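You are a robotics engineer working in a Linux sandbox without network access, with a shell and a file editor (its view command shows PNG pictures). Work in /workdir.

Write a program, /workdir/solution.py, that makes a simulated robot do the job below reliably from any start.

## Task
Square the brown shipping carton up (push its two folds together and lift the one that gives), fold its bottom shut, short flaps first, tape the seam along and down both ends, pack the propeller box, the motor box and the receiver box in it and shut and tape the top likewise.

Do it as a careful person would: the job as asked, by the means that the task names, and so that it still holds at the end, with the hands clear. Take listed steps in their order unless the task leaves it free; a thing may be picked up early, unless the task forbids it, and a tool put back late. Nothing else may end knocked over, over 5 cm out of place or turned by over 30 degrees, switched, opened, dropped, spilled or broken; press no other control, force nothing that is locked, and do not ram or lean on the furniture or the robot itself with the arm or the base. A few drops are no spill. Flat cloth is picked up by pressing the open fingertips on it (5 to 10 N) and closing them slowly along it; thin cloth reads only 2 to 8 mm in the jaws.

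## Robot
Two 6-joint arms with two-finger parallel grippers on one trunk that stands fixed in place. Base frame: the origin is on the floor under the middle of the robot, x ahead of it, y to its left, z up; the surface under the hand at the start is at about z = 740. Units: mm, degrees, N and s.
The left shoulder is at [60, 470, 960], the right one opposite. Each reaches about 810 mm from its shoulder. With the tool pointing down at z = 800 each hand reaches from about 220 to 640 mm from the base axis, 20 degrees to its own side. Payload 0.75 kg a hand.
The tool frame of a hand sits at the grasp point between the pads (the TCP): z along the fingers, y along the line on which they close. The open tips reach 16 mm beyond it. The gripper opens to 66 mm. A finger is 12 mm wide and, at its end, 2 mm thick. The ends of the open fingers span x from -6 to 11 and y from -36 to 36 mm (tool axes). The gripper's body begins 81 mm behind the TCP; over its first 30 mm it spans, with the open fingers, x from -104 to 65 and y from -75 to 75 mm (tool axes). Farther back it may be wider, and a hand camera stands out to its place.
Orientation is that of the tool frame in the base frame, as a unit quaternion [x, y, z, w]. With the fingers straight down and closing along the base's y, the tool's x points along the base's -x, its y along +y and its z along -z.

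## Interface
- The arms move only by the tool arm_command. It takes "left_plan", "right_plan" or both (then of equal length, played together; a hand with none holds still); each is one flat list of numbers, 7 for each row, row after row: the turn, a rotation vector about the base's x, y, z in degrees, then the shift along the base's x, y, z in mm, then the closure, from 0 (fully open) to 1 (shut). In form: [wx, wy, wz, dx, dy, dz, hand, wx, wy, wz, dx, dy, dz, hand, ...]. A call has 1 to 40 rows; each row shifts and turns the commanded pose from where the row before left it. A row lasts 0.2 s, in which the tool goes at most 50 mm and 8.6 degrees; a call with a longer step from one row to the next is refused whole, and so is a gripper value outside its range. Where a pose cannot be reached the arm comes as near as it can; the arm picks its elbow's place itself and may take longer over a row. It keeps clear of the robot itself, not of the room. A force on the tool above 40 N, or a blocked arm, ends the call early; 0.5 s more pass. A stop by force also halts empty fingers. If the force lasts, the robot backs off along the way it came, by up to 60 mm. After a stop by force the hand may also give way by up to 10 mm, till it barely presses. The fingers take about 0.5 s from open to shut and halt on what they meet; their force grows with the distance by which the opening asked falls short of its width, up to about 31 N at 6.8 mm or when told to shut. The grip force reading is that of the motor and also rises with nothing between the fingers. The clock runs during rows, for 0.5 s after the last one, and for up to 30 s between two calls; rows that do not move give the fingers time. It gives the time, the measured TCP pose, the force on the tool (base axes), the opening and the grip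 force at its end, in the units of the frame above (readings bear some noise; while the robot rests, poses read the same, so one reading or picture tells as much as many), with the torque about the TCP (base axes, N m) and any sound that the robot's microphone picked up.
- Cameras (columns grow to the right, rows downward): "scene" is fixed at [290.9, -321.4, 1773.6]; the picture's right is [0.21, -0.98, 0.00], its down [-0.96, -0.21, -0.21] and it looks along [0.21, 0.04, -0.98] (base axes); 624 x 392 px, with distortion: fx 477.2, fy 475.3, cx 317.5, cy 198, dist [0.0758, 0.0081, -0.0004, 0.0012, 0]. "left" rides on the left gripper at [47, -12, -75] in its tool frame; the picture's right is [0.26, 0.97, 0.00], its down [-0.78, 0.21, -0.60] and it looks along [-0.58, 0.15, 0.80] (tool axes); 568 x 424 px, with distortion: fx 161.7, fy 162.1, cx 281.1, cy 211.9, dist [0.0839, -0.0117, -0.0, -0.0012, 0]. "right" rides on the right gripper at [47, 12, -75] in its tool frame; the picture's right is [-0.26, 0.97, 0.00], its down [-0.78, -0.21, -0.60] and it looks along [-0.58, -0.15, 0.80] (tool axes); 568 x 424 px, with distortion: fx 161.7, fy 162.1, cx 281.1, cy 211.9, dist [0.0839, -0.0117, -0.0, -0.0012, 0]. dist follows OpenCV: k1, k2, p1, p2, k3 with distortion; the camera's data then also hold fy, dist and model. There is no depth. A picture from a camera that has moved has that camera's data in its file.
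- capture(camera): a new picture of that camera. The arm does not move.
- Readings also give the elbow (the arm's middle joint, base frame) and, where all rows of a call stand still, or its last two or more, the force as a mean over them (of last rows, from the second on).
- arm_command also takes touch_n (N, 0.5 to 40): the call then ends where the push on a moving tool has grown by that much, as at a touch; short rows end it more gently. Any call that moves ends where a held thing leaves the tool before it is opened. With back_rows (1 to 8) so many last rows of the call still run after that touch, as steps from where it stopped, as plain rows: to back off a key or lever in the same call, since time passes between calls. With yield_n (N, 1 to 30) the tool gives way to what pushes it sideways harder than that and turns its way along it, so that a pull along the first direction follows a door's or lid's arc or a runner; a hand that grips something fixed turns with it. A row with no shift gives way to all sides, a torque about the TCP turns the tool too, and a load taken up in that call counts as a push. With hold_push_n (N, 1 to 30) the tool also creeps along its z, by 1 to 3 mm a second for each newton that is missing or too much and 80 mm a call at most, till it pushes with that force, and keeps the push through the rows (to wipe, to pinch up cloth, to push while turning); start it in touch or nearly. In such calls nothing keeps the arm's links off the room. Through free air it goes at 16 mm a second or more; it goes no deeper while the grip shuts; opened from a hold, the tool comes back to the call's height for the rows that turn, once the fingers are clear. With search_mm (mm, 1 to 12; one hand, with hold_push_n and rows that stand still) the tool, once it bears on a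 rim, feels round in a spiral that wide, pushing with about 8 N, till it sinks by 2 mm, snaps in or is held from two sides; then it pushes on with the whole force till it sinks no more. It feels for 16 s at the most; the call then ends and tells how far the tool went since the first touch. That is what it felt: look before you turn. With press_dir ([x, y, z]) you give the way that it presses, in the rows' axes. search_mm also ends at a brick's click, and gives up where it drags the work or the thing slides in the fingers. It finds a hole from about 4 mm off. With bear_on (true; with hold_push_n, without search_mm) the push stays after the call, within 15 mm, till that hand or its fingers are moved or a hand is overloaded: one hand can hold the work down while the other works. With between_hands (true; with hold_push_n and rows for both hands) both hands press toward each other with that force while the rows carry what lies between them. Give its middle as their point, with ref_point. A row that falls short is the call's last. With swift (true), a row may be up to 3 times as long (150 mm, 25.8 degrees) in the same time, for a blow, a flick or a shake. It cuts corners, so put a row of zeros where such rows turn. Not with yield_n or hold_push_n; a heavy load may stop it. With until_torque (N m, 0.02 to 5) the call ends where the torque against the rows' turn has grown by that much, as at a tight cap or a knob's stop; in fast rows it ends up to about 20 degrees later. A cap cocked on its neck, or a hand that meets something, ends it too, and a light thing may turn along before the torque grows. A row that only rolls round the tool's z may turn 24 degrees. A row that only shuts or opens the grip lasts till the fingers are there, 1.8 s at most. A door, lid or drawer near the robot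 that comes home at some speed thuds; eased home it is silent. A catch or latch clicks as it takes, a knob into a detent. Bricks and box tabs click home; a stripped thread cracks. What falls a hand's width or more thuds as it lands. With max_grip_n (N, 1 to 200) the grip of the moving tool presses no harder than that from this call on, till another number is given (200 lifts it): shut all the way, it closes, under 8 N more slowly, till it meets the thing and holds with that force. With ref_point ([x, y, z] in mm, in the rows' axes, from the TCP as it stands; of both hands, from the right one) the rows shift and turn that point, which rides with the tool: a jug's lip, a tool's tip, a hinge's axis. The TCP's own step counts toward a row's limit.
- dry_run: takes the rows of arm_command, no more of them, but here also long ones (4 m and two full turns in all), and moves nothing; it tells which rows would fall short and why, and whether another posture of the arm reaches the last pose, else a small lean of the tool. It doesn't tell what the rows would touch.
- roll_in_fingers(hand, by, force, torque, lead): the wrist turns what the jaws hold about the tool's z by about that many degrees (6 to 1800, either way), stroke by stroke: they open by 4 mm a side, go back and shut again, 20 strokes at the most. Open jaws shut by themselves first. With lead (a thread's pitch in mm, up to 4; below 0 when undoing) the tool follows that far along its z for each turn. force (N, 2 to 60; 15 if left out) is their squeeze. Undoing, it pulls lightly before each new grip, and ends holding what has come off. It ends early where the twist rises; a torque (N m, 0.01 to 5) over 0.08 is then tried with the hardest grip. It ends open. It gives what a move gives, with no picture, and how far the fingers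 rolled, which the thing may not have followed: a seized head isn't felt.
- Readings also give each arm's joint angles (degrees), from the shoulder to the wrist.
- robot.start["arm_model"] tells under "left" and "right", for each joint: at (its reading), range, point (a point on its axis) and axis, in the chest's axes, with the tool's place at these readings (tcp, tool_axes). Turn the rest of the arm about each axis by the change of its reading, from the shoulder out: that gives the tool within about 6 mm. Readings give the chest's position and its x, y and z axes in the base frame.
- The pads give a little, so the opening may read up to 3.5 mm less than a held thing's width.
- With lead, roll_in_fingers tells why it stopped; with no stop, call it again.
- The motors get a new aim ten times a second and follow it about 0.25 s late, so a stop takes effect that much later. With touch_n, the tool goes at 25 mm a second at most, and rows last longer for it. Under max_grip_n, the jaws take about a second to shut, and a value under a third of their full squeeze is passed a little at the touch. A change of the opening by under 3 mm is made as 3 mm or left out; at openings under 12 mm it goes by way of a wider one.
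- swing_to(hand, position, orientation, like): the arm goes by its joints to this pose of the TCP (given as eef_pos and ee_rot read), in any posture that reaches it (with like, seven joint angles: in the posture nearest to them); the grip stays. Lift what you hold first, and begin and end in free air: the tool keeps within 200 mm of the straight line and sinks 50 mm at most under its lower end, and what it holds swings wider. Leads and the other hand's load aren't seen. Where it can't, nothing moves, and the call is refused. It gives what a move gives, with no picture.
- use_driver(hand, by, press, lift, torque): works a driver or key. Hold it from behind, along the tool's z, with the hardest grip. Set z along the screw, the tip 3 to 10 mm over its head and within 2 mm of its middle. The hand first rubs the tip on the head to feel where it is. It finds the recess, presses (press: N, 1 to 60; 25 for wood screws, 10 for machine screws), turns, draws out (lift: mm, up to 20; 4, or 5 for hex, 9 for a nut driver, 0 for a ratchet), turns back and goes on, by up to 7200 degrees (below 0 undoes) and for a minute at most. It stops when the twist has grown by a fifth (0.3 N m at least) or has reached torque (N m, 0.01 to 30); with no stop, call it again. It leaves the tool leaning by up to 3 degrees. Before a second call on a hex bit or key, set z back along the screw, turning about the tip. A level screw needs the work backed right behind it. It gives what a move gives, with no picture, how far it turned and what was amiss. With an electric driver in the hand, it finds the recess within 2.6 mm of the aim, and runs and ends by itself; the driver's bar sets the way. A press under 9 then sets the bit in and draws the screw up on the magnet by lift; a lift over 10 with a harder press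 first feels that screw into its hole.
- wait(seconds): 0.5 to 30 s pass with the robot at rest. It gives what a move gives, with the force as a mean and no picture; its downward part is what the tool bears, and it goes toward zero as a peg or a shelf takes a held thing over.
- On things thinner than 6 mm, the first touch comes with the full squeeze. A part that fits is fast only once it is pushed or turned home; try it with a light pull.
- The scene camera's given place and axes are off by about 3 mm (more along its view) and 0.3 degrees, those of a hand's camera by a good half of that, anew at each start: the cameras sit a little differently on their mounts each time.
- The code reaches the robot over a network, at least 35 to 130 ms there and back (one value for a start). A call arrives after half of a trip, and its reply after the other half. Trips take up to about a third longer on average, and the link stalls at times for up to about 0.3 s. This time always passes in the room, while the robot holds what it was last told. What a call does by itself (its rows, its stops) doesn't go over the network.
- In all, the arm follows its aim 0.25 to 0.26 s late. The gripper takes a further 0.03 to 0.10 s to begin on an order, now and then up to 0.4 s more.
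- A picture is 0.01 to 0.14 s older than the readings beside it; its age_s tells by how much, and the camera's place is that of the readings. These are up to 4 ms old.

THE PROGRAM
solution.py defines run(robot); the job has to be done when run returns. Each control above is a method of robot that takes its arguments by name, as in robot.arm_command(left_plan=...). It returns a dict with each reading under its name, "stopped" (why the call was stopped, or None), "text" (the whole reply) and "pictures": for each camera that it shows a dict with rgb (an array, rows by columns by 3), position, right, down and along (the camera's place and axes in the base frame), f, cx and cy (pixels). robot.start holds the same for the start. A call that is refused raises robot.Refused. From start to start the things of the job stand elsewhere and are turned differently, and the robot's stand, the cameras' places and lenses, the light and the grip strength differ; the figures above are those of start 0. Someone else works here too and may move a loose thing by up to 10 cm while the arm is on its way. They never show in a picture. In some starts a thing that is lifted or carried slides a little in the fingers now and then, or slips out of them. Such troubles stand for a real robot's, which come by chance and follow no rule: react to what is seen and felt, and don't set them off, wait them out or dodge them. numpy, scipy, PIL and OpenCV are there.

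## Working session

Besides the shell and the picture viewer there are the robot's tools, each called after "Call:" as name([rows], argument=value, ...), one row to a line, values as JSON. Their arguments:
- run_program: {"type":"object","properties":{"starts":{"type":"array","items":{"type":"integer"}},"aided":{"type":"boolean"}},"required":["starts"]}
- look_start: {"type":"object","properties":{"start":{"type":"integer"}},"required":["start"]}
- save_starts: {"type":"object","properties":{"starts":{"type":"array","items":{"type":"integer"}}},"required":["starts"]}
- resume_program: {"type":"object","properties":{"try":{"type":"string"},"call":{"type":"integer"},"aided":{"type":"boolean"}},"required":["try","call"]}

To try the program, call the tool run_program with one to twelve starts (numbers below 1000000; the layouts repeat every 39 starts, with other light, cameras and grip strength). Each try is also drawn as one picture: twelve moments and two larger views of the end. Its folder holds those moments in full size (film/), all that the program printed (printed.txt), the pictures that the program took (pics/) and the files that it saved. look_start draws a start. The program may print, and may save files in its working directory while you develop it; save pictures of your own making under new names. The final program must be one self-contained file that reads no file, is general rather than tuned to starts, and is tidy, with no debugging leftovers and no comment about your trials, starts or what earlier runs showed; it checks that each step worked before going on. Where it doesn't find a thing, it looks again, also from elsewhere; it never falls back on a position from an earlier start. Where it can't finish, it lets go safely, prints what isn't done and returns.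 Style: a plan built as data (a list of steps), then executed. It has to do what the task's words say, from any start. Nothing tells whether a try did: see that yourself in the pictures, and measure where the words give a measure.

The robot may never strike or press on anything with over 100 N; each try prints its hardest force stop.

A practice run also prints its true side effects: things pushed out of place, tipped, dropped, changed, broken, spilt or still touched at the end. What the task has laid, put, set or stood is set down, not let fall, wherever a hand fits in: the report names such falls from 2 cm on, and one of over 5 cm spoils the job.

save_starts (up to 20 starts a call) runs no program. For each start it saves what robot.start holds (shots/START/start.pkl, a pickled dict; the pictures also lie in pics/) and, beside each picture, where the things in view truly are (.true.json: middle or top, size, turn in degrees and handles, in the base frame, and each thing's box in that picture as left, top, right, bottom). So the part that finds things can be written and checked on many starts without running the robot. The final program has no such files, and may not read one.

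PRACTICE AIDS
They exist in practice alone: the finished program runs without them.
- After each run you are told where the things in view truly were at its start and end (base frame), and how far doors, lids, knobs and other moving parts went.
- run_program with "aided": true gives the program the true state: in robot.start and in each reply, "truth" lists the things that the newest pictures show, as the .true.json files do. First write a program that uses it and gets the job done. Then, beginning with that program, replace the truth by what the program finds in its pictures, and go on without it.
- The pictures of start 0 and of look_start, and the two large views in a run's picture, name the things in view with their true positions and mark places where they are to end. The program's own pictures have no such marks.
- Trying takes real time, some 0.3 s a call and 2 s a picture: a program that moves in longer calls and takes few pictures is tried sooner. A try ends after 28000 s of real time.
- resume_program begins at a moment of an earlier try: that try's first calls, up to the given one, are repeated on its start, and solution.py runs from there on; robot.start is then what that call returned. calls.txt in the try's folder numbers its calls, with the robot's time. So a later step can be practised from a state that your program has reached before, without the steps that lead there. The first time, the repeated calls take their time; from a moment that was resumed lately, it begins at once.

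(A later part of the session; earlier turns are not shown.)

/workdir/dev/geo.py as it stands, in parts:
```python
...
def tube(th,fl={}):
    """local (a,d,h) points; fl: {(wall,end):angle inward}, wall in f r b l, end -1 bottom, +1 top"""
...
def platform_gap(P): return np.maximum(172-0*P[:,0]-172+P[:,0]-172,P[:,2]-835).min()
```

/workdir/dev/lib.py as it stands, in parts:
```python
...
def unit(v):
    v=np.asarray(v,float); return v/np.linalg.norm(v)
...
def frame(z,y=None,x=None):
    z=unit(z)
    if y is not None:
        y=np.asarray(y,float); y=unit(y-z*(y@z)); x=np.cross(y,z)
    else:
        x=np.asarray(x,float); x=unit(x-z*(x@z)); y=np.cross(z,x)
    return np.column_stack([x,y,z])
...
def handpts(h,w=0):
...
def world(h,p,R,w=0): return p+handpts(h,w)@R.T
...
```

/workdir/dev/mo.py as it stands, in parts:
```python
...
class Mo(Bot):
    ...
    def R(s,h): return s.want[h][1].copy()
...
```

```bash
cd /workdir; ls; ls dev runs; cat solution.py; cat dev/mo.py
```

```text
dev
pics
runs
shots
solution.py
start0
v
dev:
L
__pycache__
crop.py
fric.py
geo.py
lay.py
lib.py
mo.py
mont.py
ortho.py

runs:
003_start3
004_start3
005_start3
006_start3
007_start3
008_start3
009_start3
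010_start20
011_start20
012_start20
013_start25
014_start25
015_start25
016_start25
016_start3
017_start25
018_start25
019_start25
020_start25
021_start25
022_start25
023_start25
024_start25
025_start25
026_start25
027_start25
028_start25
029_start25
030_start17
import sys; sys.path.insert(0,'/workdir/dev')
from mo import *
def run(robot):
    quiet(); b=Mo(robot); a=b.a['right']
    first=True
    for name,R in (('down',DOWN),('dummy in',rz(180)@DOWN),('rail x',rz(90)@DOWN),('rail x-',rz(-90)@DOWN)):
      for y in (-200,):
        for z in (758,775,790,810,830,860):
            p0=A([340,y,z]); rows=list(rotvec(R@a.cmd[1].T))+list(p0-a.cmd[0])+[0]+[0,0,0,-6,0,0,0]*38
            r=robot.dry_run(right_plan=[float(x) for x in rows])
            print(name,y,z,r['text'][:260].replace('\n',' '))
    for p,R in ((A([380,-200,900]),frame([.3,0,-1],y=Y)),(A([380,-200,800]),rz(180)@frame([.0,0,-1],y=Y)),(A([330,-200,900]),rz(150)@frame([0,0,-1],y=Y))):
        try: b.go(right=(p,R)); b.pic('right')
        except ValueError as e: print(e)
    b.pic('scene')
import sys; sys.path.insert(0,'/workdir/dev')
from lib import *
DB=A([.12,.58,.47,.22,.25,.18]); SAG=A([0,.7,.5,0,0,0])
LIM=A([[-175,175],[-104,70],[2,178],[-175,175],[-105,126],[-175,175.]])
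def wrap(a): return (a+180)%360-180
def ikn(h,p,R,near):
    qs=[ik(h,A(p,float),R,f) for f in (False,True)]
    if qs[0] is None: return None
    return min(qs,key=lambda q:abs(wrap(q-near)[3:]).sum())
class Arm:
    def __init__(s,h,r):
        s.h=h; s.read(r); s.bias=SAG.copy(); s.side=np.zeros(6); s.cmd=fk(h,s.q-SAG); s.goal=(s.p,s.R); s.qg=s.q.copy(); s.grip=0.
    def read(s,r):
        h=s.h; s.p=A(r[h+'_eef_pos'],float); s.R=Rot.from_quat(r[h+'_ee_rot']).as_matrix()
        j=A(r[h+'_joint angles'])[[0,1,3,4,5,6]]*([-1,1,1,-1,1,-1] if h=='left' else 1)
        q=ikn(h,s.p,s.R,j); s.q=j if q is None else q
        s.w=r[h+'_width']; s.F=A(r[h+'_wrist_force']); s.T=A(r[h+'_ft_torque']); s.g=r[h+'_finger_force']
    def row(s,p,R):
        q=ikn(s.h,p,R,s.qg)
        if q is None or (q<LIM[:,0]).any() or (q>LIM[:,1]).any() or abs(q-s.qg).max()>60: raise ValueError(f'{s.h} cannot reach {p} {q} from {s.qg}')
        s.side=np.clip(s.side+wrap(q-s.qg)/.08,-1,1); s.qg=q; s.goal=(p,R)
        c=fk(s.h,q-s.bias+DB*s.side); r=list(rotvec(c[1]@s.cmd[1].T))+list(c[0]-s.cmd[0])+[s.grip]; s.cmd=c
        return r
    def learn(s):
        e=wrap(s.q-s.qg); s.bias=s.bias+.5*e*(abs(s.side)>.9)
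        if abs(s.q[4])<15: s.bias[[3,5]]=0
        s.goal=(s.p,s.R); s.qg=s.q.copy()
class Mo(Bot):
    def __init__(s,robot,state=None):
        s.robot=robot; s.r=robot.start; s.truth={}; s.note(s.r); s.a={h:Arm(h,s.r) for h in SH}; s.want={h:s.a[h].goal for h in SH}; s.n=0
        if state: s.a,s.want=pickle.load(open(state,'rb'))
    def save(s,name='state'): pickle.dump((s.a,s.want),open(f'{name}.pkl','wb'))
    def p(s,h): return s.want[h][0].copy()
    def R(s,h): return s.want[h][1].copy()
    def err(s,h): return s.a[h].p-s.want[h][0]
    def show(s,tag='',hs=SH):
        out=f"[{s.r['time_s']:.1f}] {tag} {(s.r['stopped'] or '')[:70]} {[(k[:22],v) for k,v in s.r.items() if 'reach' in k or 'short' in k or 'sound' in k or 'heard' in k] or ''}"
        for h in hs:
            a=s.a[h]; out+=f"{'' if len(hs)==1 else chr(10)+'   '} {h[0]} p{a.p} e{s.err(h)} er{rotvec(a.R@s.want[h][1].T)} F{a.F} T{np.round(a.T*100).astype(int)} w{a.w} g{a.g}"
        print(out)
    def move(s,left=None,right=None,v=30.,w=6.5,hold=0,tag='',free='',**kw):
        plans={h:(p if isinstance(p,list) else [p]) for h,p in (('left',left),('right',right)) if p is not None}
        rows={h:[] for h in plans}
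        for i in range(max(len(p) for p in plans.values())):
            seg={}; k=1
            for h,pl in plans.items():
                a=s.a[h]; wp=tuple(pl[min(i,len(pl)-1)])+(None,None); p0,R0=a.goal
                p=s.p(h) if wp[0] is None else A(wp[0],float); R=s.R(h) if wp[1] is None else wp[1]; s.want[h]=(p,R)
                if wp[2] is not None: a.grip=wp[2]
                rv=rotvec(R@R0.T); seg[h]=(p0,R0,p-p0,rv)
                k=max(k,math.ceil(np.linalg.norm(p-p0)/v-1e-6),math.ceil(np.linalg.norm(rv)/w-1e-6))
            for h,(p0,R0,d,rv) in seg.items():
                for t in np.arange(1,k+1)/k: rows[h].append(s.a[h].row(p0+t*d,Rot.from_rotvec(np.radians(rv*t)).as_matrix()@R0))
        for h in plans: rows[h]+=[[0]*6+[s.a[h].grip]]*hold
        for i in range(0,len(rows[h]),40):
            s.r=s.robot.arm_command(**{h+'_plan':[float(x) for r in rows[h][i:i+40] for x in r] for h in plans},**kw); s.note(s.r)
            if s.r['stopped']: break
        for h in SH: s.a[h].read(s.r)
        if tag is not None or s.r['stopped']: s.show(tag,plans)
        for h in plans:
            a=s.a[h]
            if s.r['stopped']: a.cmd=a.goal=s.want[h]=(a.p,a.R); a.qg=a.q.copy(); a.side[:]=0
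            elif h[0] in free: a.learn()
        return s.r
    def go(s,left=None,right=None,tol=2,n=3,tag='',**kw):
        hs=[h for h,p in (('left',left),('right',right)) if p is not None]
        s.move(left,right,free='lr',tag=None,**kw)
        for i in range(n):
            bad=[h for h in hs if np.linalg.norm(s.err(h))>tol]
            if not bad: break
            s.move(**{h:(None,) for h in bad},v=3,free='lr',tag=None)
        if tag is not None: s.show(f'{tag} ({i})',hs)
    def by(s,h,d,**kw): return s.move(**{h:(s.p(h)+d,)},**kw)
    def grip(s,h,g,hold=3,**kw):
        a=s.a[h]; a.grip=g; s.r=s.robot.arm_command(**{h+'_plan':([0.]*6+[float(g)])*hold},**kw); s.note(s.r); a.read(s.r); s.show('grip',[h])
ROLLER=A([141.5,-50.5,0]); GRIP=A([-45,-17,0.])
def gunpose(roller,t,psi):
    k,s=cs(psi); gx=-(k*t+s*Z); gy=-s*t+k*Z; G=np.column_stack([gx,gy,np.cross(gx,gy)])
    return roller+G@(GRIP-ROLLER),G@DOWN
def line(h,wps,q=None,n=8):
    out=[]
    for (p0,R0),(p1,R1) in zip(wps,wps[1:]):
        rv=rotvec(R1@R0.T)
        for t in np.linspace(0,1,n+1):
            p=p0+t*(p1-p0); R=Rot.from_rotvec(np.radians(rv*t)).as_matrix()@R0
            q=ik(h,p,R) if q is None else ikn(h,p,R,q); out.append(q)
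            if q is None: return out
    return out
def guntool(i):
    k,s=cs(i); return frame([k,0,-s],y=Y)
def gunpose(roller,t,psi,T=None,grip=GRIP):
    k,s=cs(psi); gx=-(k*t+s*Z); gy=-s*t+k*Z; G=np.column_stack([gx,gy,np.cross(gx,gy)])
    return roller+G@(grip-ROLLER),G@(guntool(57) if T is None else T)
def guntruth(g,guess):
    from scipy.optimize import least_squares
    c=A(g['centre']); hd=A(g['handles'][0])
    def f(x):
        G=Rot.from_rotvec(x).as_matrix()@guess
        return np.r_[c+G@[-93.5,-17,0]-hd,(math.degrees(math.acos(np.clip(G[2,2],-1,1)))-g['tilt'])*1.6,x*3]
    G=Rot.from_rotvec(least_squares(f,np.zeros(3)+.01).x).as_matrix()@guess
    return c,G
def gunrep(b,T=None):
    g=b.truth.get('red tape gun')
    if not g: return
    a=b.a['right']; T=guntool(57) if T is None else T; c,G=guntruth(g,a.R@T.T)
    print('    roller',c+G@ROLLER,'axis',np.round(G[:,2]*100),'psi %.0f'%math.degrees(math.atan2(-G[2,0],G[2,1])),'tcp in gun',G.T@(a.p-c),'slip',rotvec(G.T@a.R@T.T))
```

```bash
cd /workdir; cat dev/lib.py; cat dev/geo.py; cat dev/lay.py; cat dev/L
```

```text
import json, math, pickle, re
import numpy as np, cv2
from scipy.spatial.transform import Rotation as Rot
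np.set_printoptions(precision=1, suppress=True, linewidth=160)
A=np.array
X,Y,Z=np.eye(3)
TABLE=740.
def unit(v):
    v=np.asarray(v,float); return v/np.linalg.norm(v)
def rot(axis,deg): return Rot.from_rotvec(unit(axis)*math.radians(deg)).as_matrix()
def rz(d): return rot(Z,d)
DOWN=A([[-1.,0,0],[0,1,0],[0,0,-1]])
def frame(z,y=None,x=None):
    z=unit(z)
    if y is not None:
        y=np.asarray(y,float); y=unit(y-z*(y@z)); x=np.cross(y,z)
    else:
        x=np.asarray(x,float); x=unit(x-z*(x@z)); y=np.cross(z,x)
    return np.column_stack([x,y,z])
def rotvec(R): return np.degrees(Rot.from_matrix(R).as_rotvec())
SH={'left':A([60,470,960.]),'right':A([60,-470,960.])}
UP=math.hypot(59.5,300); UPA=math.degrees(math.atan2(59.5,300)); FORE=300.; HAND=199.8
def ik(hand,p,R,flip=False):
    """joint angles q1,q2,q4,q5,q6,q7 (right-arm signs); None when out of reach"""
    w=p-HAND*R[:,2]-SH[hand]
    q1=math.degrees(math.atan2(w[1],w[0])); r=math.hypot(w[0],w[1]); d=np.linalg.norm(w)
    if d>UP+FORE-1: return None
    a=math.degrees(math.acos((UP**2+d*d-FORE**2)/(2*UP*d)))
    e=math.degrees(math.acos((UP**2+FORE**2-d*d)/(2*UP*FORE)))
    q2=math.degrees(math.atan2(r,w[2]))-a-UPA
    q4=180-e+UPA
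    F=rz(q1)@rot(Y,q2+q4)   # forearm along its z
    M=F.T@R
    q6=math.degrees(math.acos(np.clip(M[2,2],-1,1))); q5=math.degrees(math.atan2(M[1,2],M[0,2]))
    if flip: q6=-q6; q5=(q5+360)%360-180
    N=(rz(q5)@rot(Y,q6)).T@M
    q7=math.degrees(math.atan2(N[1,0],N[0,0]))
    return A([q1,q2,q4,q5,q6,q7])
def project(pic,P):
    P=np.asarray(P,float); sh=P.shape[:-1]; d=P.reshape(-1,3)-pic['position']
    z=d@pic['along']; x=d@pic['right']/z; y=d@pic['down']/z
    k1,k2,p1,p2,k3=pic['dist']; r2=x*x+y*y; k=1+k1*r2+k2*r2**2+k3*r2**3
    u=x*k+2*p1*x*y+p2*(r2+2*x*x); v=y*k+p1*(r2+2*y*y)+2*p2*x*y
    return np.stack([u*pic['f']+pic['cx'],v*pic['fy']+pic['cy']],-1).reshape(sh+(2,))
def rays(pic,uv):
    uv=np.asarray(uv,float).reshape(-1,1,2)
    K=A([[pic['f'],0,pic['cx']],[0,pic['fy'],pic['cy']],[0,0,1]])
    n=cv2.undistortPointsIter(uv,K,np.asarray(pic['dist'],float),None,None,(3,50,1e-9)).reshape(-1,2)
    d=n[:,:1]*pic['right']+n[:,1:]*pic['down']+pic['along']
    return d/np.linalg.norm(d,axis=1,keepdims=True)
def onplane(pic,uv,z):
    d=rays(pic,uv); return pic['position']+d*((z-pic['position'][2])/d[:,2])[:,None]
def loadpic(path):
    path=path.replace('.png','')
    d=json.load(open(path+'.json'))
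    for k in ('position','right','down','along','dist'): d[k]=A(d[k],float)
    d['rgb']=cv2.imread(path+'.png')[:,:,::-1].copy(); return d
class Bot:
    def __init__(s,robot,cmd=None):
        s.robot=robot; s.r=robot.start; s.truth={}
        s.cmd={h:s.pose(h) for h in SH}
        s.grip={h:(0. if s.r[h+'_width']>60 else 1.) for h in SH}
        s.note(s.r)
    def note(s,r):
        for t in r.get('truth',[]) or []: s.truth[t['name'].replace('brown shipping carton','c').strip()]=t
    def pose(s,h): return A(s.r[h+'_eef_pos'],float),Rot.from_quat(s.r[h+'_ee_rot']).as_matrix()
    def sync(s,*hs):
        for h in hs or SH: s.cmd[h]=s.pose(h)
    def pic(s,c):
        r=s.robot.capture(camera=c); s.note(r); return r['pictures'][c]
    def show(s,tag='',hs=SH):
        out=f"[{s.r['time_s']:.1f}] {tag} {(s.r['stopped'] or '')[:32]} {[(k[:22],v) for k,v in s.r.items() if 'reach' in k or 'short' in k] or ''}"
        for h in hs:
            p,R=s.pose(h); e=p-s.cmd[h][0]
            out+=f"\n    {h[0]} p{p} e{e} er{rotvec(R@s.cmd[h][1].T)} F{A(s.r.get(h+'_mean force',s.r[h+'_wrist_force']))} T{np.round(A(s.r[h+'_ft_torque'])*1000).astype(int)} w{s.r[h+'_width']} g{s.r[h+'_finger_force']}"
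        for k in s.r:
            if 'sound' in k or 'heard' in k: out+=f'\n    {k}: {s.r[k]}'
        print(out)
    def move(s,left=None,right=None,v=30.,w=8.,hold=0,tag='',**kw):
        """left/right: list of waypoints (p,R,grip), None = unchanged; equal lengths"""
        plans={h:(p if isinstance(p,list) else [p]) for h,p in (('left',left),('right',right)) if p is not None}
        n=max(len(p) for p in plans.values()); rows={h:[] for h in plans}; c0=dict(s.cmd)
        for i in range(n):
            seg={}; k=1
            for h,pl in plans.items():
                wp=tuple(pl[min(i,len(pl)-1)])+(None,None)
                p0,R0=s.cmd[h]; p=p0 if wp[0] is None else A(wp[0],float); R=R0 if wp[1] is None else wp[1]
                if wp[2] is not None: s.grip[h]=wp[2]
                seg[h]=(rotvec(R@R0.T),p-p0); s.cmd[h]=(p,R)
                k=max(k,math.ceil(np.linalg.norm(p-p0)/v-1e-6),math.ceil(np.linalg.norm(seg[h][0])/w-1e-6))
            for h in plans: rows[h]+=[list(seg[h][0]/k)+list(seg[h][1]/k)+[s.grip[h]]]*k
        for h in plans: rows[h]+=[[0]*6+[s.grip[h]]]*hold
        N=len(rows[h])
        for i in range(0,N,40):
            s.r=s.robot.arm_command(**{h+'_plan':[float(x) for r in rows[h][i:i+40] for x in r] for h in plans},**kw); s.note(s.r)
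            if s.r['stopped']: break
        if s.r['stopped']:
            m=re.search(r'row (\d+)',s.r['stopped'])
            if m and "row's line" in s.r['stopped']:
                j=i+int(m.group(1))-1
                for h in plans:
                    p,R=c0[h]
                    for r in rows[h][:j]: p=p+r[3:6]; R=Rot.from_rotvec(np.radians(r[:3])).as_matrix()@R
                    r=A(rows[h][min(j,N-1)]); d=r[3:6]; t=((s.pose(h)[0]-p)@d)/(d@d) if d@d>1e-9 else 0
                    s.cmd[h]=(p+t*d,Rot.from_rotvec(np.radians(r[:3]*np.clip(t,0,1))).as_matrix()@R)
            else: print('   STOP',s.r['stopped']); s.sync(*plans)
        if tag is not None: s.show(tag,plans)
        return s.r
    def swing(s,h,p,R,like=None):
        kw={} if like is None else {'like':like}
        s.r=s.robot.swing_to(hand=h,position=[float(x) for x in p],orientation=[float(x) for x in Rot.from_matrix(R).as_quat()],**kw)
        s.cmd[h]=(A(p,float),R); s.show('swing',[h]); return s.r
    def wait(s,t):
        s.r=s.robot.wait(seconds=t); s.note(s.r); return s.r
    def angles(s):
        return {k[2:]:t['now'] for k,t in s.truth.items() if 'now' in t}
    def tr(s,*cams):
        s.truth={}
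        for c in cams or ('scene',): s.pic(c)
        c=s.truth.get('c',{}); sh=lambda k:''.join(w[0] for w in k.split()).upper().replace('F','f',1) if k.startswith('front') else ''.join(w[0] for w in k.split()).upper()
        print('    truth',*[c[k] for k in ('centre','yaw','tilt') if k in c],' '.join(f'{sh(k)}={v:.1f}' for k,v in sorted(s.angles().items(),key=lambda kv:kv[0].split()[1:]+[kv[0]])))
        g=s.truth.get('red tape gun')
        if g and getattr(s,'gun',False): print('    gun',g['centre'],g['yaw'],g['tilt'],g.get('handles'))
        o=[k for k in s.truth if not k.startswith('c') and k not in ('red tape gun','leaflet','motor box','propeller box','receiver box')]
        for k in o: print('    ',s.truth[k])
    def p(s,h): return s.cmd[h][0].copy()
    def R(s,h): return s.cmd[h][1].copy()
    def by(s,h,d,**kw): return s.move(**{h:(s.p(h)+d,)},**kw)
    def touch(s,h,d,n=5,v=4,**kw): return s.move(**{h:(s.p(h)+d,)},v=v,touch_n=n,**kw)
    def save(s,name='state'): pickle.dump((s.cmd,s.grip),open(f'{name}.pkl','wb'))
import sys, builtins
def quiet():
    sys.stdout=open('log.txt','w',buffering=1)
cs=lambda a:(math.cos(math.radians(a)),math.sin(math.radians(a)))
def boxpts(x,y,z,step=14):
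    g=[np.linspace(a,b,max(2,int(abs(b-a)/step)+2)) for a,b in (x,y,z)]
    P=np.stack(np.meshgrid(*g,indexing='ij'),-1).reshape(-1,3)
    m=np.zeros(len(P),bool)
    for i in range(3): m|=(P[:,i]==g[i][0])|(P[:,i]==g[i][-1])
    return P[m]
def handpts(h,w=0):
    P=[]; sg=-1 if h=='left' else 1
    for s in (1,-1):
        for z in np.linspace(16,-60,9):
            t=2+.45*(16-z); hw=6+.29*(16-z)
            P+=[[x,s*(w/2+y),z] for x in (-hw,0,hw) for y in (0,t)]
        P+=list(boxpts((-28,28),(s*w/2,s*(w/2+36)),(-60,-81)))
    P+=list(boxpts((-35,35),(-78,78),(-81,-105)))+list(boxpts((-104,-55),(-22,22),(-100,-145)))+list(boxpts((-60,-30),(-20,20),(-105,-140)))
    P+=list(boxpts((35,65),(sg*12-15,sg*12+15),(-65,-100)))+list(boxpts((-32,32),(-35,35),(-105,-215)))
    return A(P)
def world(h,p,R,w=0): return p+handpts(h,w)@R.T
from scipy.spatial import cKDTree
def gap(a,b): return cKDTree(a).query(b)[0].min()
def qq(h,p,R):
    q=ik(h,A(p,float),R); return None if q is None else np.round(q).astype(int)
def fk(h,q,jac=False):
    R1=rz(q[0]); R2=R1@rot(Y,q[1]); e=SH[h]+R2@A([59.5,0,300]); R3=R2@rot(Y,q[2]); w=e+R3[:,2]*FORE
    R4=R3@rz(q[3]); R5=R4@rot(Y,q[4]); R=R5@rz(q[5]); p=w+HAND*R[:,2]
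    if not jac: return p,R
    ax=[Z,R1[:,1],R1[:,1],R3[:,2],R4[:,1],R[:,2]]; o=[SH[h],SH[h],e,w,w,w]
    return p,R,A([np.r_[np.cross(a,p-b)/1000,a] for a,b in zip(ax,o)]).T
import sys; sys.path.insert(0,'/workdir/dev')
from mo import *
def plate(o,e1,e2,step=8):
    n1=int(np.linalg.norm(e1)/step)+2; n2=int(np.linalg.norm(e2)/step)+2
    s,t=np.meshgrid(np.linspace(0,1,n1),np.linspace(0,1,n2)); return o+s.reshape(-1,1)*e1+t.reshape(-1,1)*e2
def tube(th,fl={}):
    """local (a,d,h) points; fl: {(wall,end):angle inward}, wall in f r b l, end -1 bottom, +1 top"""
    k,s=cs(th); e=A([170*k,0,170*s]); c=[A([-120,0,3.5]),A([120,0,3.5]),A([120,0,3.5])+e,A([-120,0,3.5])+e]; out={}
    for i,w in enumerate('frbl'):
        p,q=c[i],c[(i+1)%4]; t=unit(q-p); inw=np.cross(t,Y); p=p-inw*1.75; q=q-inw*1.75; hd=50.5 if w in 'fb' else 47
        out[w]=plate(p-Y*hd,q-p,Y*2*hd)
        for end in (-1,1):
            k,s=cs(fl.get((w,end),0)); out[w,end]=plate(p+3*t+end*hd*Y,q-p-6*t,86.5*(end*k*Y+s*inw))
    return out
def platform_gap(P): return np.maximum(172-0*P[:,0]-172+P[:,0]-172,P[:,2]-835).min()
import json,glob,numpy as np
def load(s):
    T={}
    for c in ('left','right','scene'):
        d=json.load(open(f'/workdir/shots/{s}/pics/000_{c}.true.json'))
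        if isinstance(d,dict): d=d['things']
        for t in d: T[t['name'].replace('brown shipping carton','c').strip()]=t
    return T
if __name__=='__main__':
  for s in range(39):
    T=load(s); f=lambda k:'%4d %4d %4d'%(*T[k]['centre'][:2],T[k]['yaw']) if k in T else ' '*14
    print('%2d'%s,'|'.join(f(k) for k in ('c','leaflet','red tape gun','propeller box','motor box','receiver box')))
#!/bin/bash
# print the newest log
d=$(ls -d /workdir/runs/* | tail -1); echo $d; cut -c1-${W:-170} $d/log.txt | ${@:-cat}; tail -5 $d/printed.txt
```

```bash
cd /workdir; cat runs/020_start25/solution.py; cat runs/020_start25/log.txt | cut -c1-170 | head -70; python3 dev/lay.py
```

```text
import sys; sys.path.insert(0,'/workdir/dev')
from lib import *
def run(robot):
    quiet(); b=Bot(robot); b.grip['left']=1
    b.cmd['left']=(b.p('left')-A([3.8,-2.9,19.6]),b.R('left')); b.cmd['right']=(b.p('right')-A([-2,-1,-4]),b.R('right'))
    u=rz(-84)@X; n=np.cross(Z,u); c=A([503,-14,0.]); P=lambda a,d,z: c+a*u+d*n+z*Z
    F=lambda a,r,f: P(a,-51-r*cs(f)[0],752+r*cs(f)[1])
    Rr=frame(n*cs(42)[0]-Z*cs(42)[1],y=-n)
    Rl=frame(u*.45+n*.5-Z*.74,x=-n); L=lambda d,z:P(80,d,z)-Rl[:,2]*14
    b.move(right=(F(255,130,30),Rr,.3),tag=None)
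    b.move(left=[(b.p('left')+Z*70,),(L(-160,830),Rl),(L(-160,760),)])
    b.move(left=[(L(-122,757),),(L(-120,728),)],v=4); b.tr('left')
    b.move(right=(F(255,62,32),),v=10); b.tr('right')
    b.move(right=(None,None,1),hold=3); b.tr('right')
    p0=b.p('right')
    for t in (10,20,30,45,60):
        b.move(right=(p0+170*(u*(cs(t)[0]-1)+Z*cs(t)[1])+Z*8,),v=8); b.tr('right','scene')
    b.tr('left'); b.save()
[28.0]   
    l p[ 328.4 -106.2  767.8] e[-16.2  -1.4  -2.6] er[ 3.2  1.9 -1.2] F[-2.5 10.8  4.1] T[190  20 180] w0.0 g18.5
[32.2]   
    l p[ 368.4 -107.6  751.4] e[-16.  -7.  13.] er[ 1.9  1.  -1.5] F[-9.5 19.7 20.2] T[160 180  80] w0.0 g17.8
    truth BBF=-26.2 fBF=0.1 LBF=0.0 RBF=0.0 BTF=-1.2 fTF=0.2 LTF=0.0 BW=178.0 LW=2.0 RW=2.0
[34.2]   
    r p[ 421.8 -281.2  788.7] e[-4.8 -2.8  3.8] er[ 0.6 -0.3  0.4] F[-4.7 -0.3  3.4] T[ -20 -200 -120] w46.0 g0.0
    truth BBF=-26.2 fBF=0.1 LBF=0.0 RBF=0.0 BTF=-1.2 fTF=0.2 LTF=0.0 BW=178.0 LW=2.0 RW=2.0
[36.1]   
    r p[ 423.4 -281.3  788.9] e[-3.2 -2.9  4. ] er[ 1.7 -0.2 -0.7] F[-3.2 -2.5  3.4] T[ 340 -220   20] w3.5 g22.9
    truth BBF=-37.9 fBF=0.1 LBF=0.0 RBF=0.0 BTF=-1.1 fTF=0.8 LTF=-0.5 BW=178.0 LW=2.0 RW=2.0
[37.7]   
    r p[ 423.4 -279.1  820.1] e[-3.  -3.2 -2.3] er[ 1.2  0.3 -0.7] F[ 4.9  3.3 -9.5] T[  30 -400 -250] w2.7 g22.8
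    truth BBF=-38.1 fBF=-1.4 LBF=0.0 RBF=0.0 BTF=-1.1 fTF=0.9 LTF=-0.5 RTF=0.8 BW=174.6 LW=5.4 RW=5.4
[39.4]   
    r p[ 421.3 -274.4  846.8] e[-4.3 -6.2 -4.2] er[ 0.9  0.6 -0.8] F[ 3.1  0.2 -8.9] T[ -30 -350 -280] w3.1 g23.3
    truth [494.0, -14.0, 750.0] -83.0 4 BBF=-38.2 fBF=-2.4 LBF=0.0 RBF=0.0 BTF=-1.1 fTF=0.9 LTF=-0.5 RTF=0.8 BW=167.5 LW=12.5 RW=12.5
[40.9]   
    r p[ 420.  -261.8  872.4] e[-4.3 -6.  -5.5] er[-0.3  0.7  0.3] F[ 0.7  1.4 -7. ] T[-200 -210 -160] w2.7 g22.8
    truth [487.0, -3.0, 775.0] -83.0 11 BBF=-32.7 fBF=-1.7 LBF=0.0 RBF=0.0 BTF=-1.0 fTF=1.1 LTF=-0.6 RTF=0.8 BW=175.2 LW=4.8 RW=4.8
[42.8]   
    r p[ 423.1 -248.8  901.5] e[  1.7 -19.9 -11.6] er[-2.3  1.  -0.6] F[ 4.3 -4.5 -7.9] T[-190 -160  220] w3.1 g22.8
    truth BBF=-33.6 fBF=1.3 LBF=-1.2 RBF=0.0 BTF=-1.0 fTF=1.2 LTF=-0.8 BW=178.0 LW=2.0 RW=2.0
[44.7]   
    r p[ 428.2 -228.7  927.8] e[ 10.4 -34.8 -12.3] er[-4.2  0.9 -1.4] F[  0.1 -16.7 -10.5] T[  30 -640  950] w5.5 g22.9
    truth BBF=-38.2 fBF=1.0 LBF=-0.8 RBF=0.0 BTF=-1.0 fTF=1.2 LTF=-1.1 RTF=0.8 BW=178.0 LW=2.0 RW=2.0
    truth [499.0, 5.0, 786.0] -82.0 22 BBF=-38.2 fBF=1.0 LBF=-0.8 RBF=0.0 BTF=-1.0 fTF=1.2 LTF=-1.1 RTF=0.8 BW=178.0 LW=2.0 RW=2.0
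 0  500 -244  -83|              |              | 535  101 -159| 435  -39   26| 573  -38   43
 1               | 768 -207  -92| 469 -577  -13| 562    2  134| 302  178   98| 421  115  -75
 2  258 -121  -90| 692 -157  -99|              | 397  203 -120| 384   37  -34| 506  179   78
 3  435 -105  -90|              | 454 -546   10| 366  231  173| 383  107  136| 547  195   80
 4  358 -122  -87|              |              | 416  124  -74| 606   73  113| 527  243   96
 5  362 -232  -94| 635 -267  -91| 430 -654   -4| 382    4 -169| 323  141  172| 560   62  -45
 6               |              |              | 485  119   67| 343  237   54| 508  262  -89
 7  358  -87  -90|              |              | 438  136  -81| 307  244 -111| 588  163  159
 8  373 -100  -83|              | 442 -481   -2| 433  250   83| 303  112 -103| 563  161   32
 9  385 -105  -90| 764 -190  -90| 404 -546   10| 475  112  -89| 356  182  141| 572  143  165
10  385 -105  -90|              |              | 390  145  -94| 300  200   53| 486  185 -112
11  385 -155  -90|              |              | 352  101 -176| 560   49  -13| 532  158  -23
12  294 -168  -80| 688 -273  -94| 448 -584   -2| 337  178 -175| 315   19  -15| 489   26  166
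13               |              |              | 380   19  176| 617   86  -80| 528  121  110
14               | 714 -290  -90| 354 -646   10| 340   45  -94| 250   88  174| 457  116  125
15               |              |              | 469  169  -21| 322  -17   43| 492    5  -28
16  445 -147  -95|              |              | 420   72   91| 560  254  120| 617   50   80
17  466 -110  -71|              |              | 450   97   18| 419  249 -151| 604  183  -37
18  421 -167 -111|              |              | 399  107   74| 306  102   93| 524   64 -119
19  388 -232  -64| 742 -264  -86|              | 390  180  -94| 323  -34   45| 631   69 -146
20  369   26  -88| 751 -116  -73|              | 461  244   28| 336  242   80| 619  235 -159
21               |              | 442 -565    8| 563   48  -73| 343   32   65| 571  180 -161
22  336  -79 -102|              | 475 -531  -15| 423  168   67| 226  160 -127| 558  172  -63
23  435 -155  -90|              | 454 -596   10| 389   32 -167| 342  157   57| 540   30 -108
24  400 -160  -94|              |              | 335   30    0| 320  174   79| 479  129  -58
25  496  -22  -94|              |              | 405  236 -135| 308   76 -116| 609  184  -19
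26  459  -86  -75|              |              | 460  173  167| 307  135  -66| 650  148    3
27               |              |              | 384  261  -29| 317  114   51| 652  129   80
28  292 -133  -76|              |              | 397  110  -96| 302  191   69| 511   20  180
29  435 -155  -90|              |              | 376  180    4| 456   53   74| 642   71  -21
30  434 -237 -124|              |              | 404   62  -57| 296   14  -94| 587   74   39
31  416  -46  -87|              |              | 431  207 -108| 327  258   94| 642  177  137
32               |              |              | 370  -14  135| 412  165  -30| 542  161  -66
33  388 -110  -74|              |              | 333  144 -135| 518  236  153| 558   74  175
34               | 756 -202  -95| 557 -583   34| 536   84   -4| 310   94  -62| 563  183  -37
35  327 -186  -90| 710 -172  -89|              | 414  185   87| 315   72   92| 497   21  102
36               |              |              | 655  156  -73| 520   51   27| 526  170  171
37  412 -127  -75|              |              | 481  236  -87| 380  141  101| 542   84   57
38               |              |              | 473  -43   79| 351   70  -85| 576  -28  -62
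```

View /workdir/start0/pics/000_scene.png

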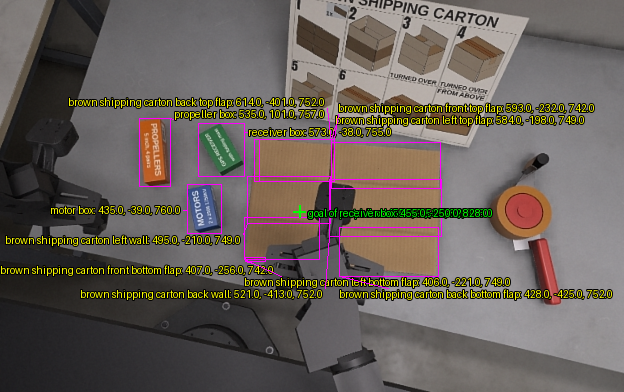

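```bash
cd /workdir; cat > /tmp/o.py <<'E'
import sys; sys.path.insert(0,'/workdir/dev')
from geo import *
def cloud(o,C,th,fl,skip=()):
    return np.vstack([o+P@C.T for k,P in tube(th,fl).items() if k not in skip])
def flat(yaw,beta=0):
    u=rz(yaw)@X; return rot(u,-beta)@np.column_stack([u,np.cross(Z,u),Z])
def rep(tag,L,Rr,cl=None,cr=None,wl=0,wr=0):
    a=world('left',*L,wl); b=world('right',*Rr,wr)
    up=lambda h,p,R,w:(lambda P:p+P[P[:,2]<-12]@R.T)(handpts(h,w))
    print('%-10s'%tag,qq('left',*L),qq('right',*Rr),'hh %.0f'%gap(a,b),'plat %.0f %.0f'%(platform_gap(a),platform_gap(b)),
      'tab %.0f %.0f'%(up('left',*L,wl)[:,2].min()-740,up('right',*Rr,wr)[:,2].min()-740),'' if cl is None else 'cart %.0f %.0f'%(gap(up('left',*L,wl),cl),gap(up('right',*Rr,wr),cr)))
def backpinch(o,C,th,a,r,phi,fan,sg):
    u,n,h=C.T; k,s=cs(th); hinge=o+(a-170+170*k)*u-50.5*n+(5+170*s)*h
    k,s=cs(phi); out=-k*n+s*h; nor=s*n+k*h; k,s=cs(fan)
    return hinge+r*out,frame(-k*out-s*u,y=sg*nor)
def frontpinch(o,C,a,r,phi,fan,sg):
    u,n,h=C.T; hinge=o+a*u-50.5*n+2*h
    k,s=cs(phi); out=-k*n-s*h; nor=-s*n+k*h; k,s=cs(fan)
    return hinge+r*out,frame(-k*out+s*u,y=sg*nor)
if __name__=='__main__':
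  for sg in (1,-1):
    print('right y sign',sg)
    o=A([416,-30,740.]); C=flat(-90); u,n,h=C.T
    tip=o+100*u+15*n+13*Z; rad=unit((tip-SH['left'])*[1,1,0])
    for sl in (1,-1):
      Rl=frame(rad*cs(42)[1]-Z*cs(42)[0],y=sl*np.cross(Z,rad)); L=(tip-16*Rl[:,2],Rl)
      Rr=frame(n*cs(20)[1]-Z*cs(20)[0],y=sg*n); nor=Rr[:,1]*sg
      p=o+150*u-147*n-16*Rr[:,2]+25*nor
      rep('catch',L,(p,Rr),wl=66,wr=50)
      cl=cloud(o,C,2,{('b',-1):-68}); cr=cloud(o,C,2,{},[('b',-1)])
      rep('raised',L,backpinch(o,C,2,150,70,68,0,sg),cl,cr,wl=66,wr=30)
    for sl in (1,-1):
      for th,beta,yaw,ctr,pb,pf in ((2,45,-90,(385,0),42,0),(20,55,-95,(380,0),30,0),(45,72,-102,(375,0),20,5),(70,90,-110,(370,0),12,10)):
        C=flat(yaw,beta); u,n,h=C.T; k,s=cs(th); mid=85*k*u+85*s*h
        o=A([*ctr,0])-mid; o[2]=740+137*cs(beta)[1]+2
        fl={('b',-1):-pb,('f',-1):-pf}
        rep('open %d'%th,frontpinch(o,C,80,68,pf,35,sl),backpinch(o,C,th,150,68,pb,0,sg),cloud(o,C,th,fl,[('f',-1)]),cloud(o,C,th,fl,[('b',-1)]),wl=30 if th==2 else 4,wr=4)
E
python3 /tmp/o.py
```

```text
right y sign 1
catch      [-58  62  55   0  21   0] [  61   24  125  -42   27 -172] hh 18 plat 135 6 tab 25 22 
raised     [-58  62  55   0  21   0] [ 55  19 119 -34  34 172] hh 17 plat 135 56 tab 25 76 cart 3 73
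catch      [-58  62  55   0  21 180] [  61   24  125  -42   27 -172] hh 18 plat 135 6 tab 25 22 
raised     [-58  62  55   0  21 180] [ 55  19 119 -34  34 172] hh 17 plat 135 56 tab 25 76 cart 3 73
open 2     [-70  16 113  94  21 -49] [ 55  29  70  -3  80 146] hh 51 plat 67 152 tab 162 222 cart 5 49
open 20    [-67  11 111  37  14   8] [ 55  31  57  -4  90 150] hh 43 plat 109 177 tab 204 271 cart 24 70
open 45    [-63  10 102 -14  28  57] None hh 37 plat 132 219 tab 239 299 cart 40 73
open 70    [-59  16  88 -28  49  68] None hh 66 plat 144 251 tab 256 265 cart 39 67
open 2     [-70  16 113  94  21 131] [ 55  29  70  -3  80 146] hh 31 plat 67 152 tab 162 222 cart 6 49
open 20    [ -67   11  111   37   14 -172] [ 55  31  57  -4  90 150] hh 43 plat 109 177 tab 204 271 cart 8 70
open 45    [ -63   10  102  -14   28 -123] None hh 37 plat 132 219 tab 239 299 cart 35 73
open 70    [ -59   16   88  -28   49 -112] None hh 66 plat 144 251 tab 256 265 cart 39 67
right y sign -1
catch      [-58  62  55   0  21   0] [ 61  24 125 -42  27   8] hh 18 plat 135 6 tab 25 22 
raised     [-58  62  55   0  21   0] [ 55  19 119 -34  34  -8] hh 22 plat 135 56 tab 25 76 cart 3 73
catch      [-58  62  55   0  21 180] [ 61  24 125 -42  27   8] hh 18 plat 135 6 tab 25 22 
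raised     [-58  62  55   0  21 180] [ 55  19 119 -34  34  -8] hh 22 plat 135 56 tab 25 76 cart 3 73
open 2     [-70  16 113  94  21 -49] [ 55  29  70  -3  80 -34] hh 27 plat 67 152 tab 162 222 cart 5 49
open 20    [-67  11 111  37  14   8] [ 55  31  57  -4  90 -30] hh 43 plat 109 177 tab 204 271 cart 24 70
open 45    [-63  10 102 -14  28  57] None hh 37 plat 132 219 tab 239 299 cart 40 80
open 70    [-59  16  88 -28  49  68] None hh 66 plat 144 251 tab 256 265 cart 39 80
open 2     [-70  16 113  94  21 131] [ 55  29  70  -3  80 -34] hh 27 plat 67 152 tab 162 222 cart 6 49
open 20    [ -67   11  111   37   14 -172] [ 55  31  57  -4  90 -30] hh 43 plat 109 177 tab 204 271 cart 8 70
open 45    [ -63   10  102  -14   28 -123] None hh 37 plat 132 219 tab 239 299 cart 35 80
open 70    [ -59   16   88  -28   49 -112] None hh 66 plat 144 251 tab 256 265 cart 39 80
```

```bash
cd /workdir; cat > /tmp/o2.py <<'E'
import sys; sys.path.insert(0,'/tmp')
from o import *
def seq(cy=-10,ah=100,dh=30,ab=165,af=90,fr=20,fl_=25,lean=15,x0=410):
    o=A([x0,cy,740.]); C=flat(-90); u,n,h=C.T
    tip=o+ah*u+dh*n+13*Z; rad=unit((tip-SH['left'])*[1,1,0]+[-150,0,0])
    Rl=frame(rad*cs(45)[1]-Z*cs(45)[0],y=np.cross(Z,rad)); L=(tip-16*Rl[:,2],Rl)
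    Rr=backpinch(o,C,2,ab,70,90-lean,fr,-1)[1]; nor=-Rr[:,1]
    p=o+ab*u-147*n-16*Rr[:,2]+20*nor+2*Z
    rep('catch',L,(p,Rr),wl=66,wr=40)
    cl=cloud(o,C,2,{('b',-1):-68}); cr=cloud(o,C,2,{},[('b',-1)])
    rep('raised',L,backpinch(o,C,2,ab,70,68,fr,-1),cl,cr,wl=66,wr=30)
    for th,beta,yaw,ctr,pb,pf in ((2,45,-90,(385,-60),42,0),(20,55,-97,(380,-65),30,0),(45,72,-106,(375,-70),20,5),(70,90,-115,(365,-75),10,10)):
        C=flat(yaw,beta); u,n,h=C.T; k,s=cs(th); mid=85*k*u+85*s*h
        o=A([*ctr,0])+85*A([0,-1,0])*cs(th)[0]-mid; o[2]=740+137*cs(beta)[1]+2
        fl={('b',-1):-pb,('f',-1):-pf}
        rep('open %d'%th,frontpinch(o,C,af,68,pf,fl_,1),backpinch(o,C,th,ab,68,pb,fr,-1),cloud(o,C,th,fl,[('f',-1)]),cloud(o,C,th,fl,[('b',-1)]),wl=36 if th==2 else 4,wr=4)
        print('           xmax %.0f'%cloud(o,C,th,fl)[:,0].max(), 'xmin %.0f'%cloud(o,C,th,fl)[:,0].min())
seq(); print(); seq(ab=180,fr=25,fl_=15)
E
python3 /tmp/o2.py
```

```text
catch      [-54  59  62 -36  18  45] [ 52  21 136 155   2 165] hh 83 plat 155 5 tab 23 19 
raised     [-54  59  62 -36  18  45] [ 48  14 131 -19   6 -27] hh 58 plat 155 50 tab 23 71 cart 5 67
open 2     [-78  46  59  48  47  -3] [ 32   0 114  19  54 -68] hh 49 plat 75 148 tab 165 216 cart 16 45
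           xmax 488 xmin 287
open 20    [-75  40  59  27  46  17] [ 34  -3 107  14  59 -56] hh 58 plat 110 173 tab 207 265 cart 26 51
           xmax 490 xmin 275
open 45    [-71  37  55   4  54  38] [ 32   7  90  16  70 -46] hh 47 plat 131 208 tab 242 293 cart 27 48
           xmax 491 xmin 258
open 70    [-68  42  43 -12  72  51] [ 31  18  81  20  71 -38] hh 60 plat 144 217 tab 259 260 cart 25 47
           xmax 493 xmin 243

catch      [-54  59  62 -36  18  45] [ 48  20 141 147  12 169] hh 103 plat 155 5 tab 23 17 
raised     [-54  59  62 -36  18  45] [  44   13  135  101    4 -151] hh 71 plat 155 50 tab 23 70 cart 5 65
open 2     [-80  55  40  44  64   4] [ 27  -2 118  26  53 -77] hh 44 plat 81 148 tab 167 215 cart 21 43
           xmax 488 xmin 287
open 20    [-77  48  43  29  64  17] [ 29  -6 112  21  56 -64] hh 53 plat 110 171 tab 210 263 cart 23 40
           xmax 490 xmin 275
open 45    [-74  45  38  11  71  34] [ 28   3  97  21  65 -51] hh 51 plat 131 205 tab 245 292 cart 24 32
           xmax 491 xmin 258
open 70    None [ 28  13  89  25  65 -43] hh 61 plat 144 208 tab 262 259 cart 22 29
           xmax 493 xmin 243
```

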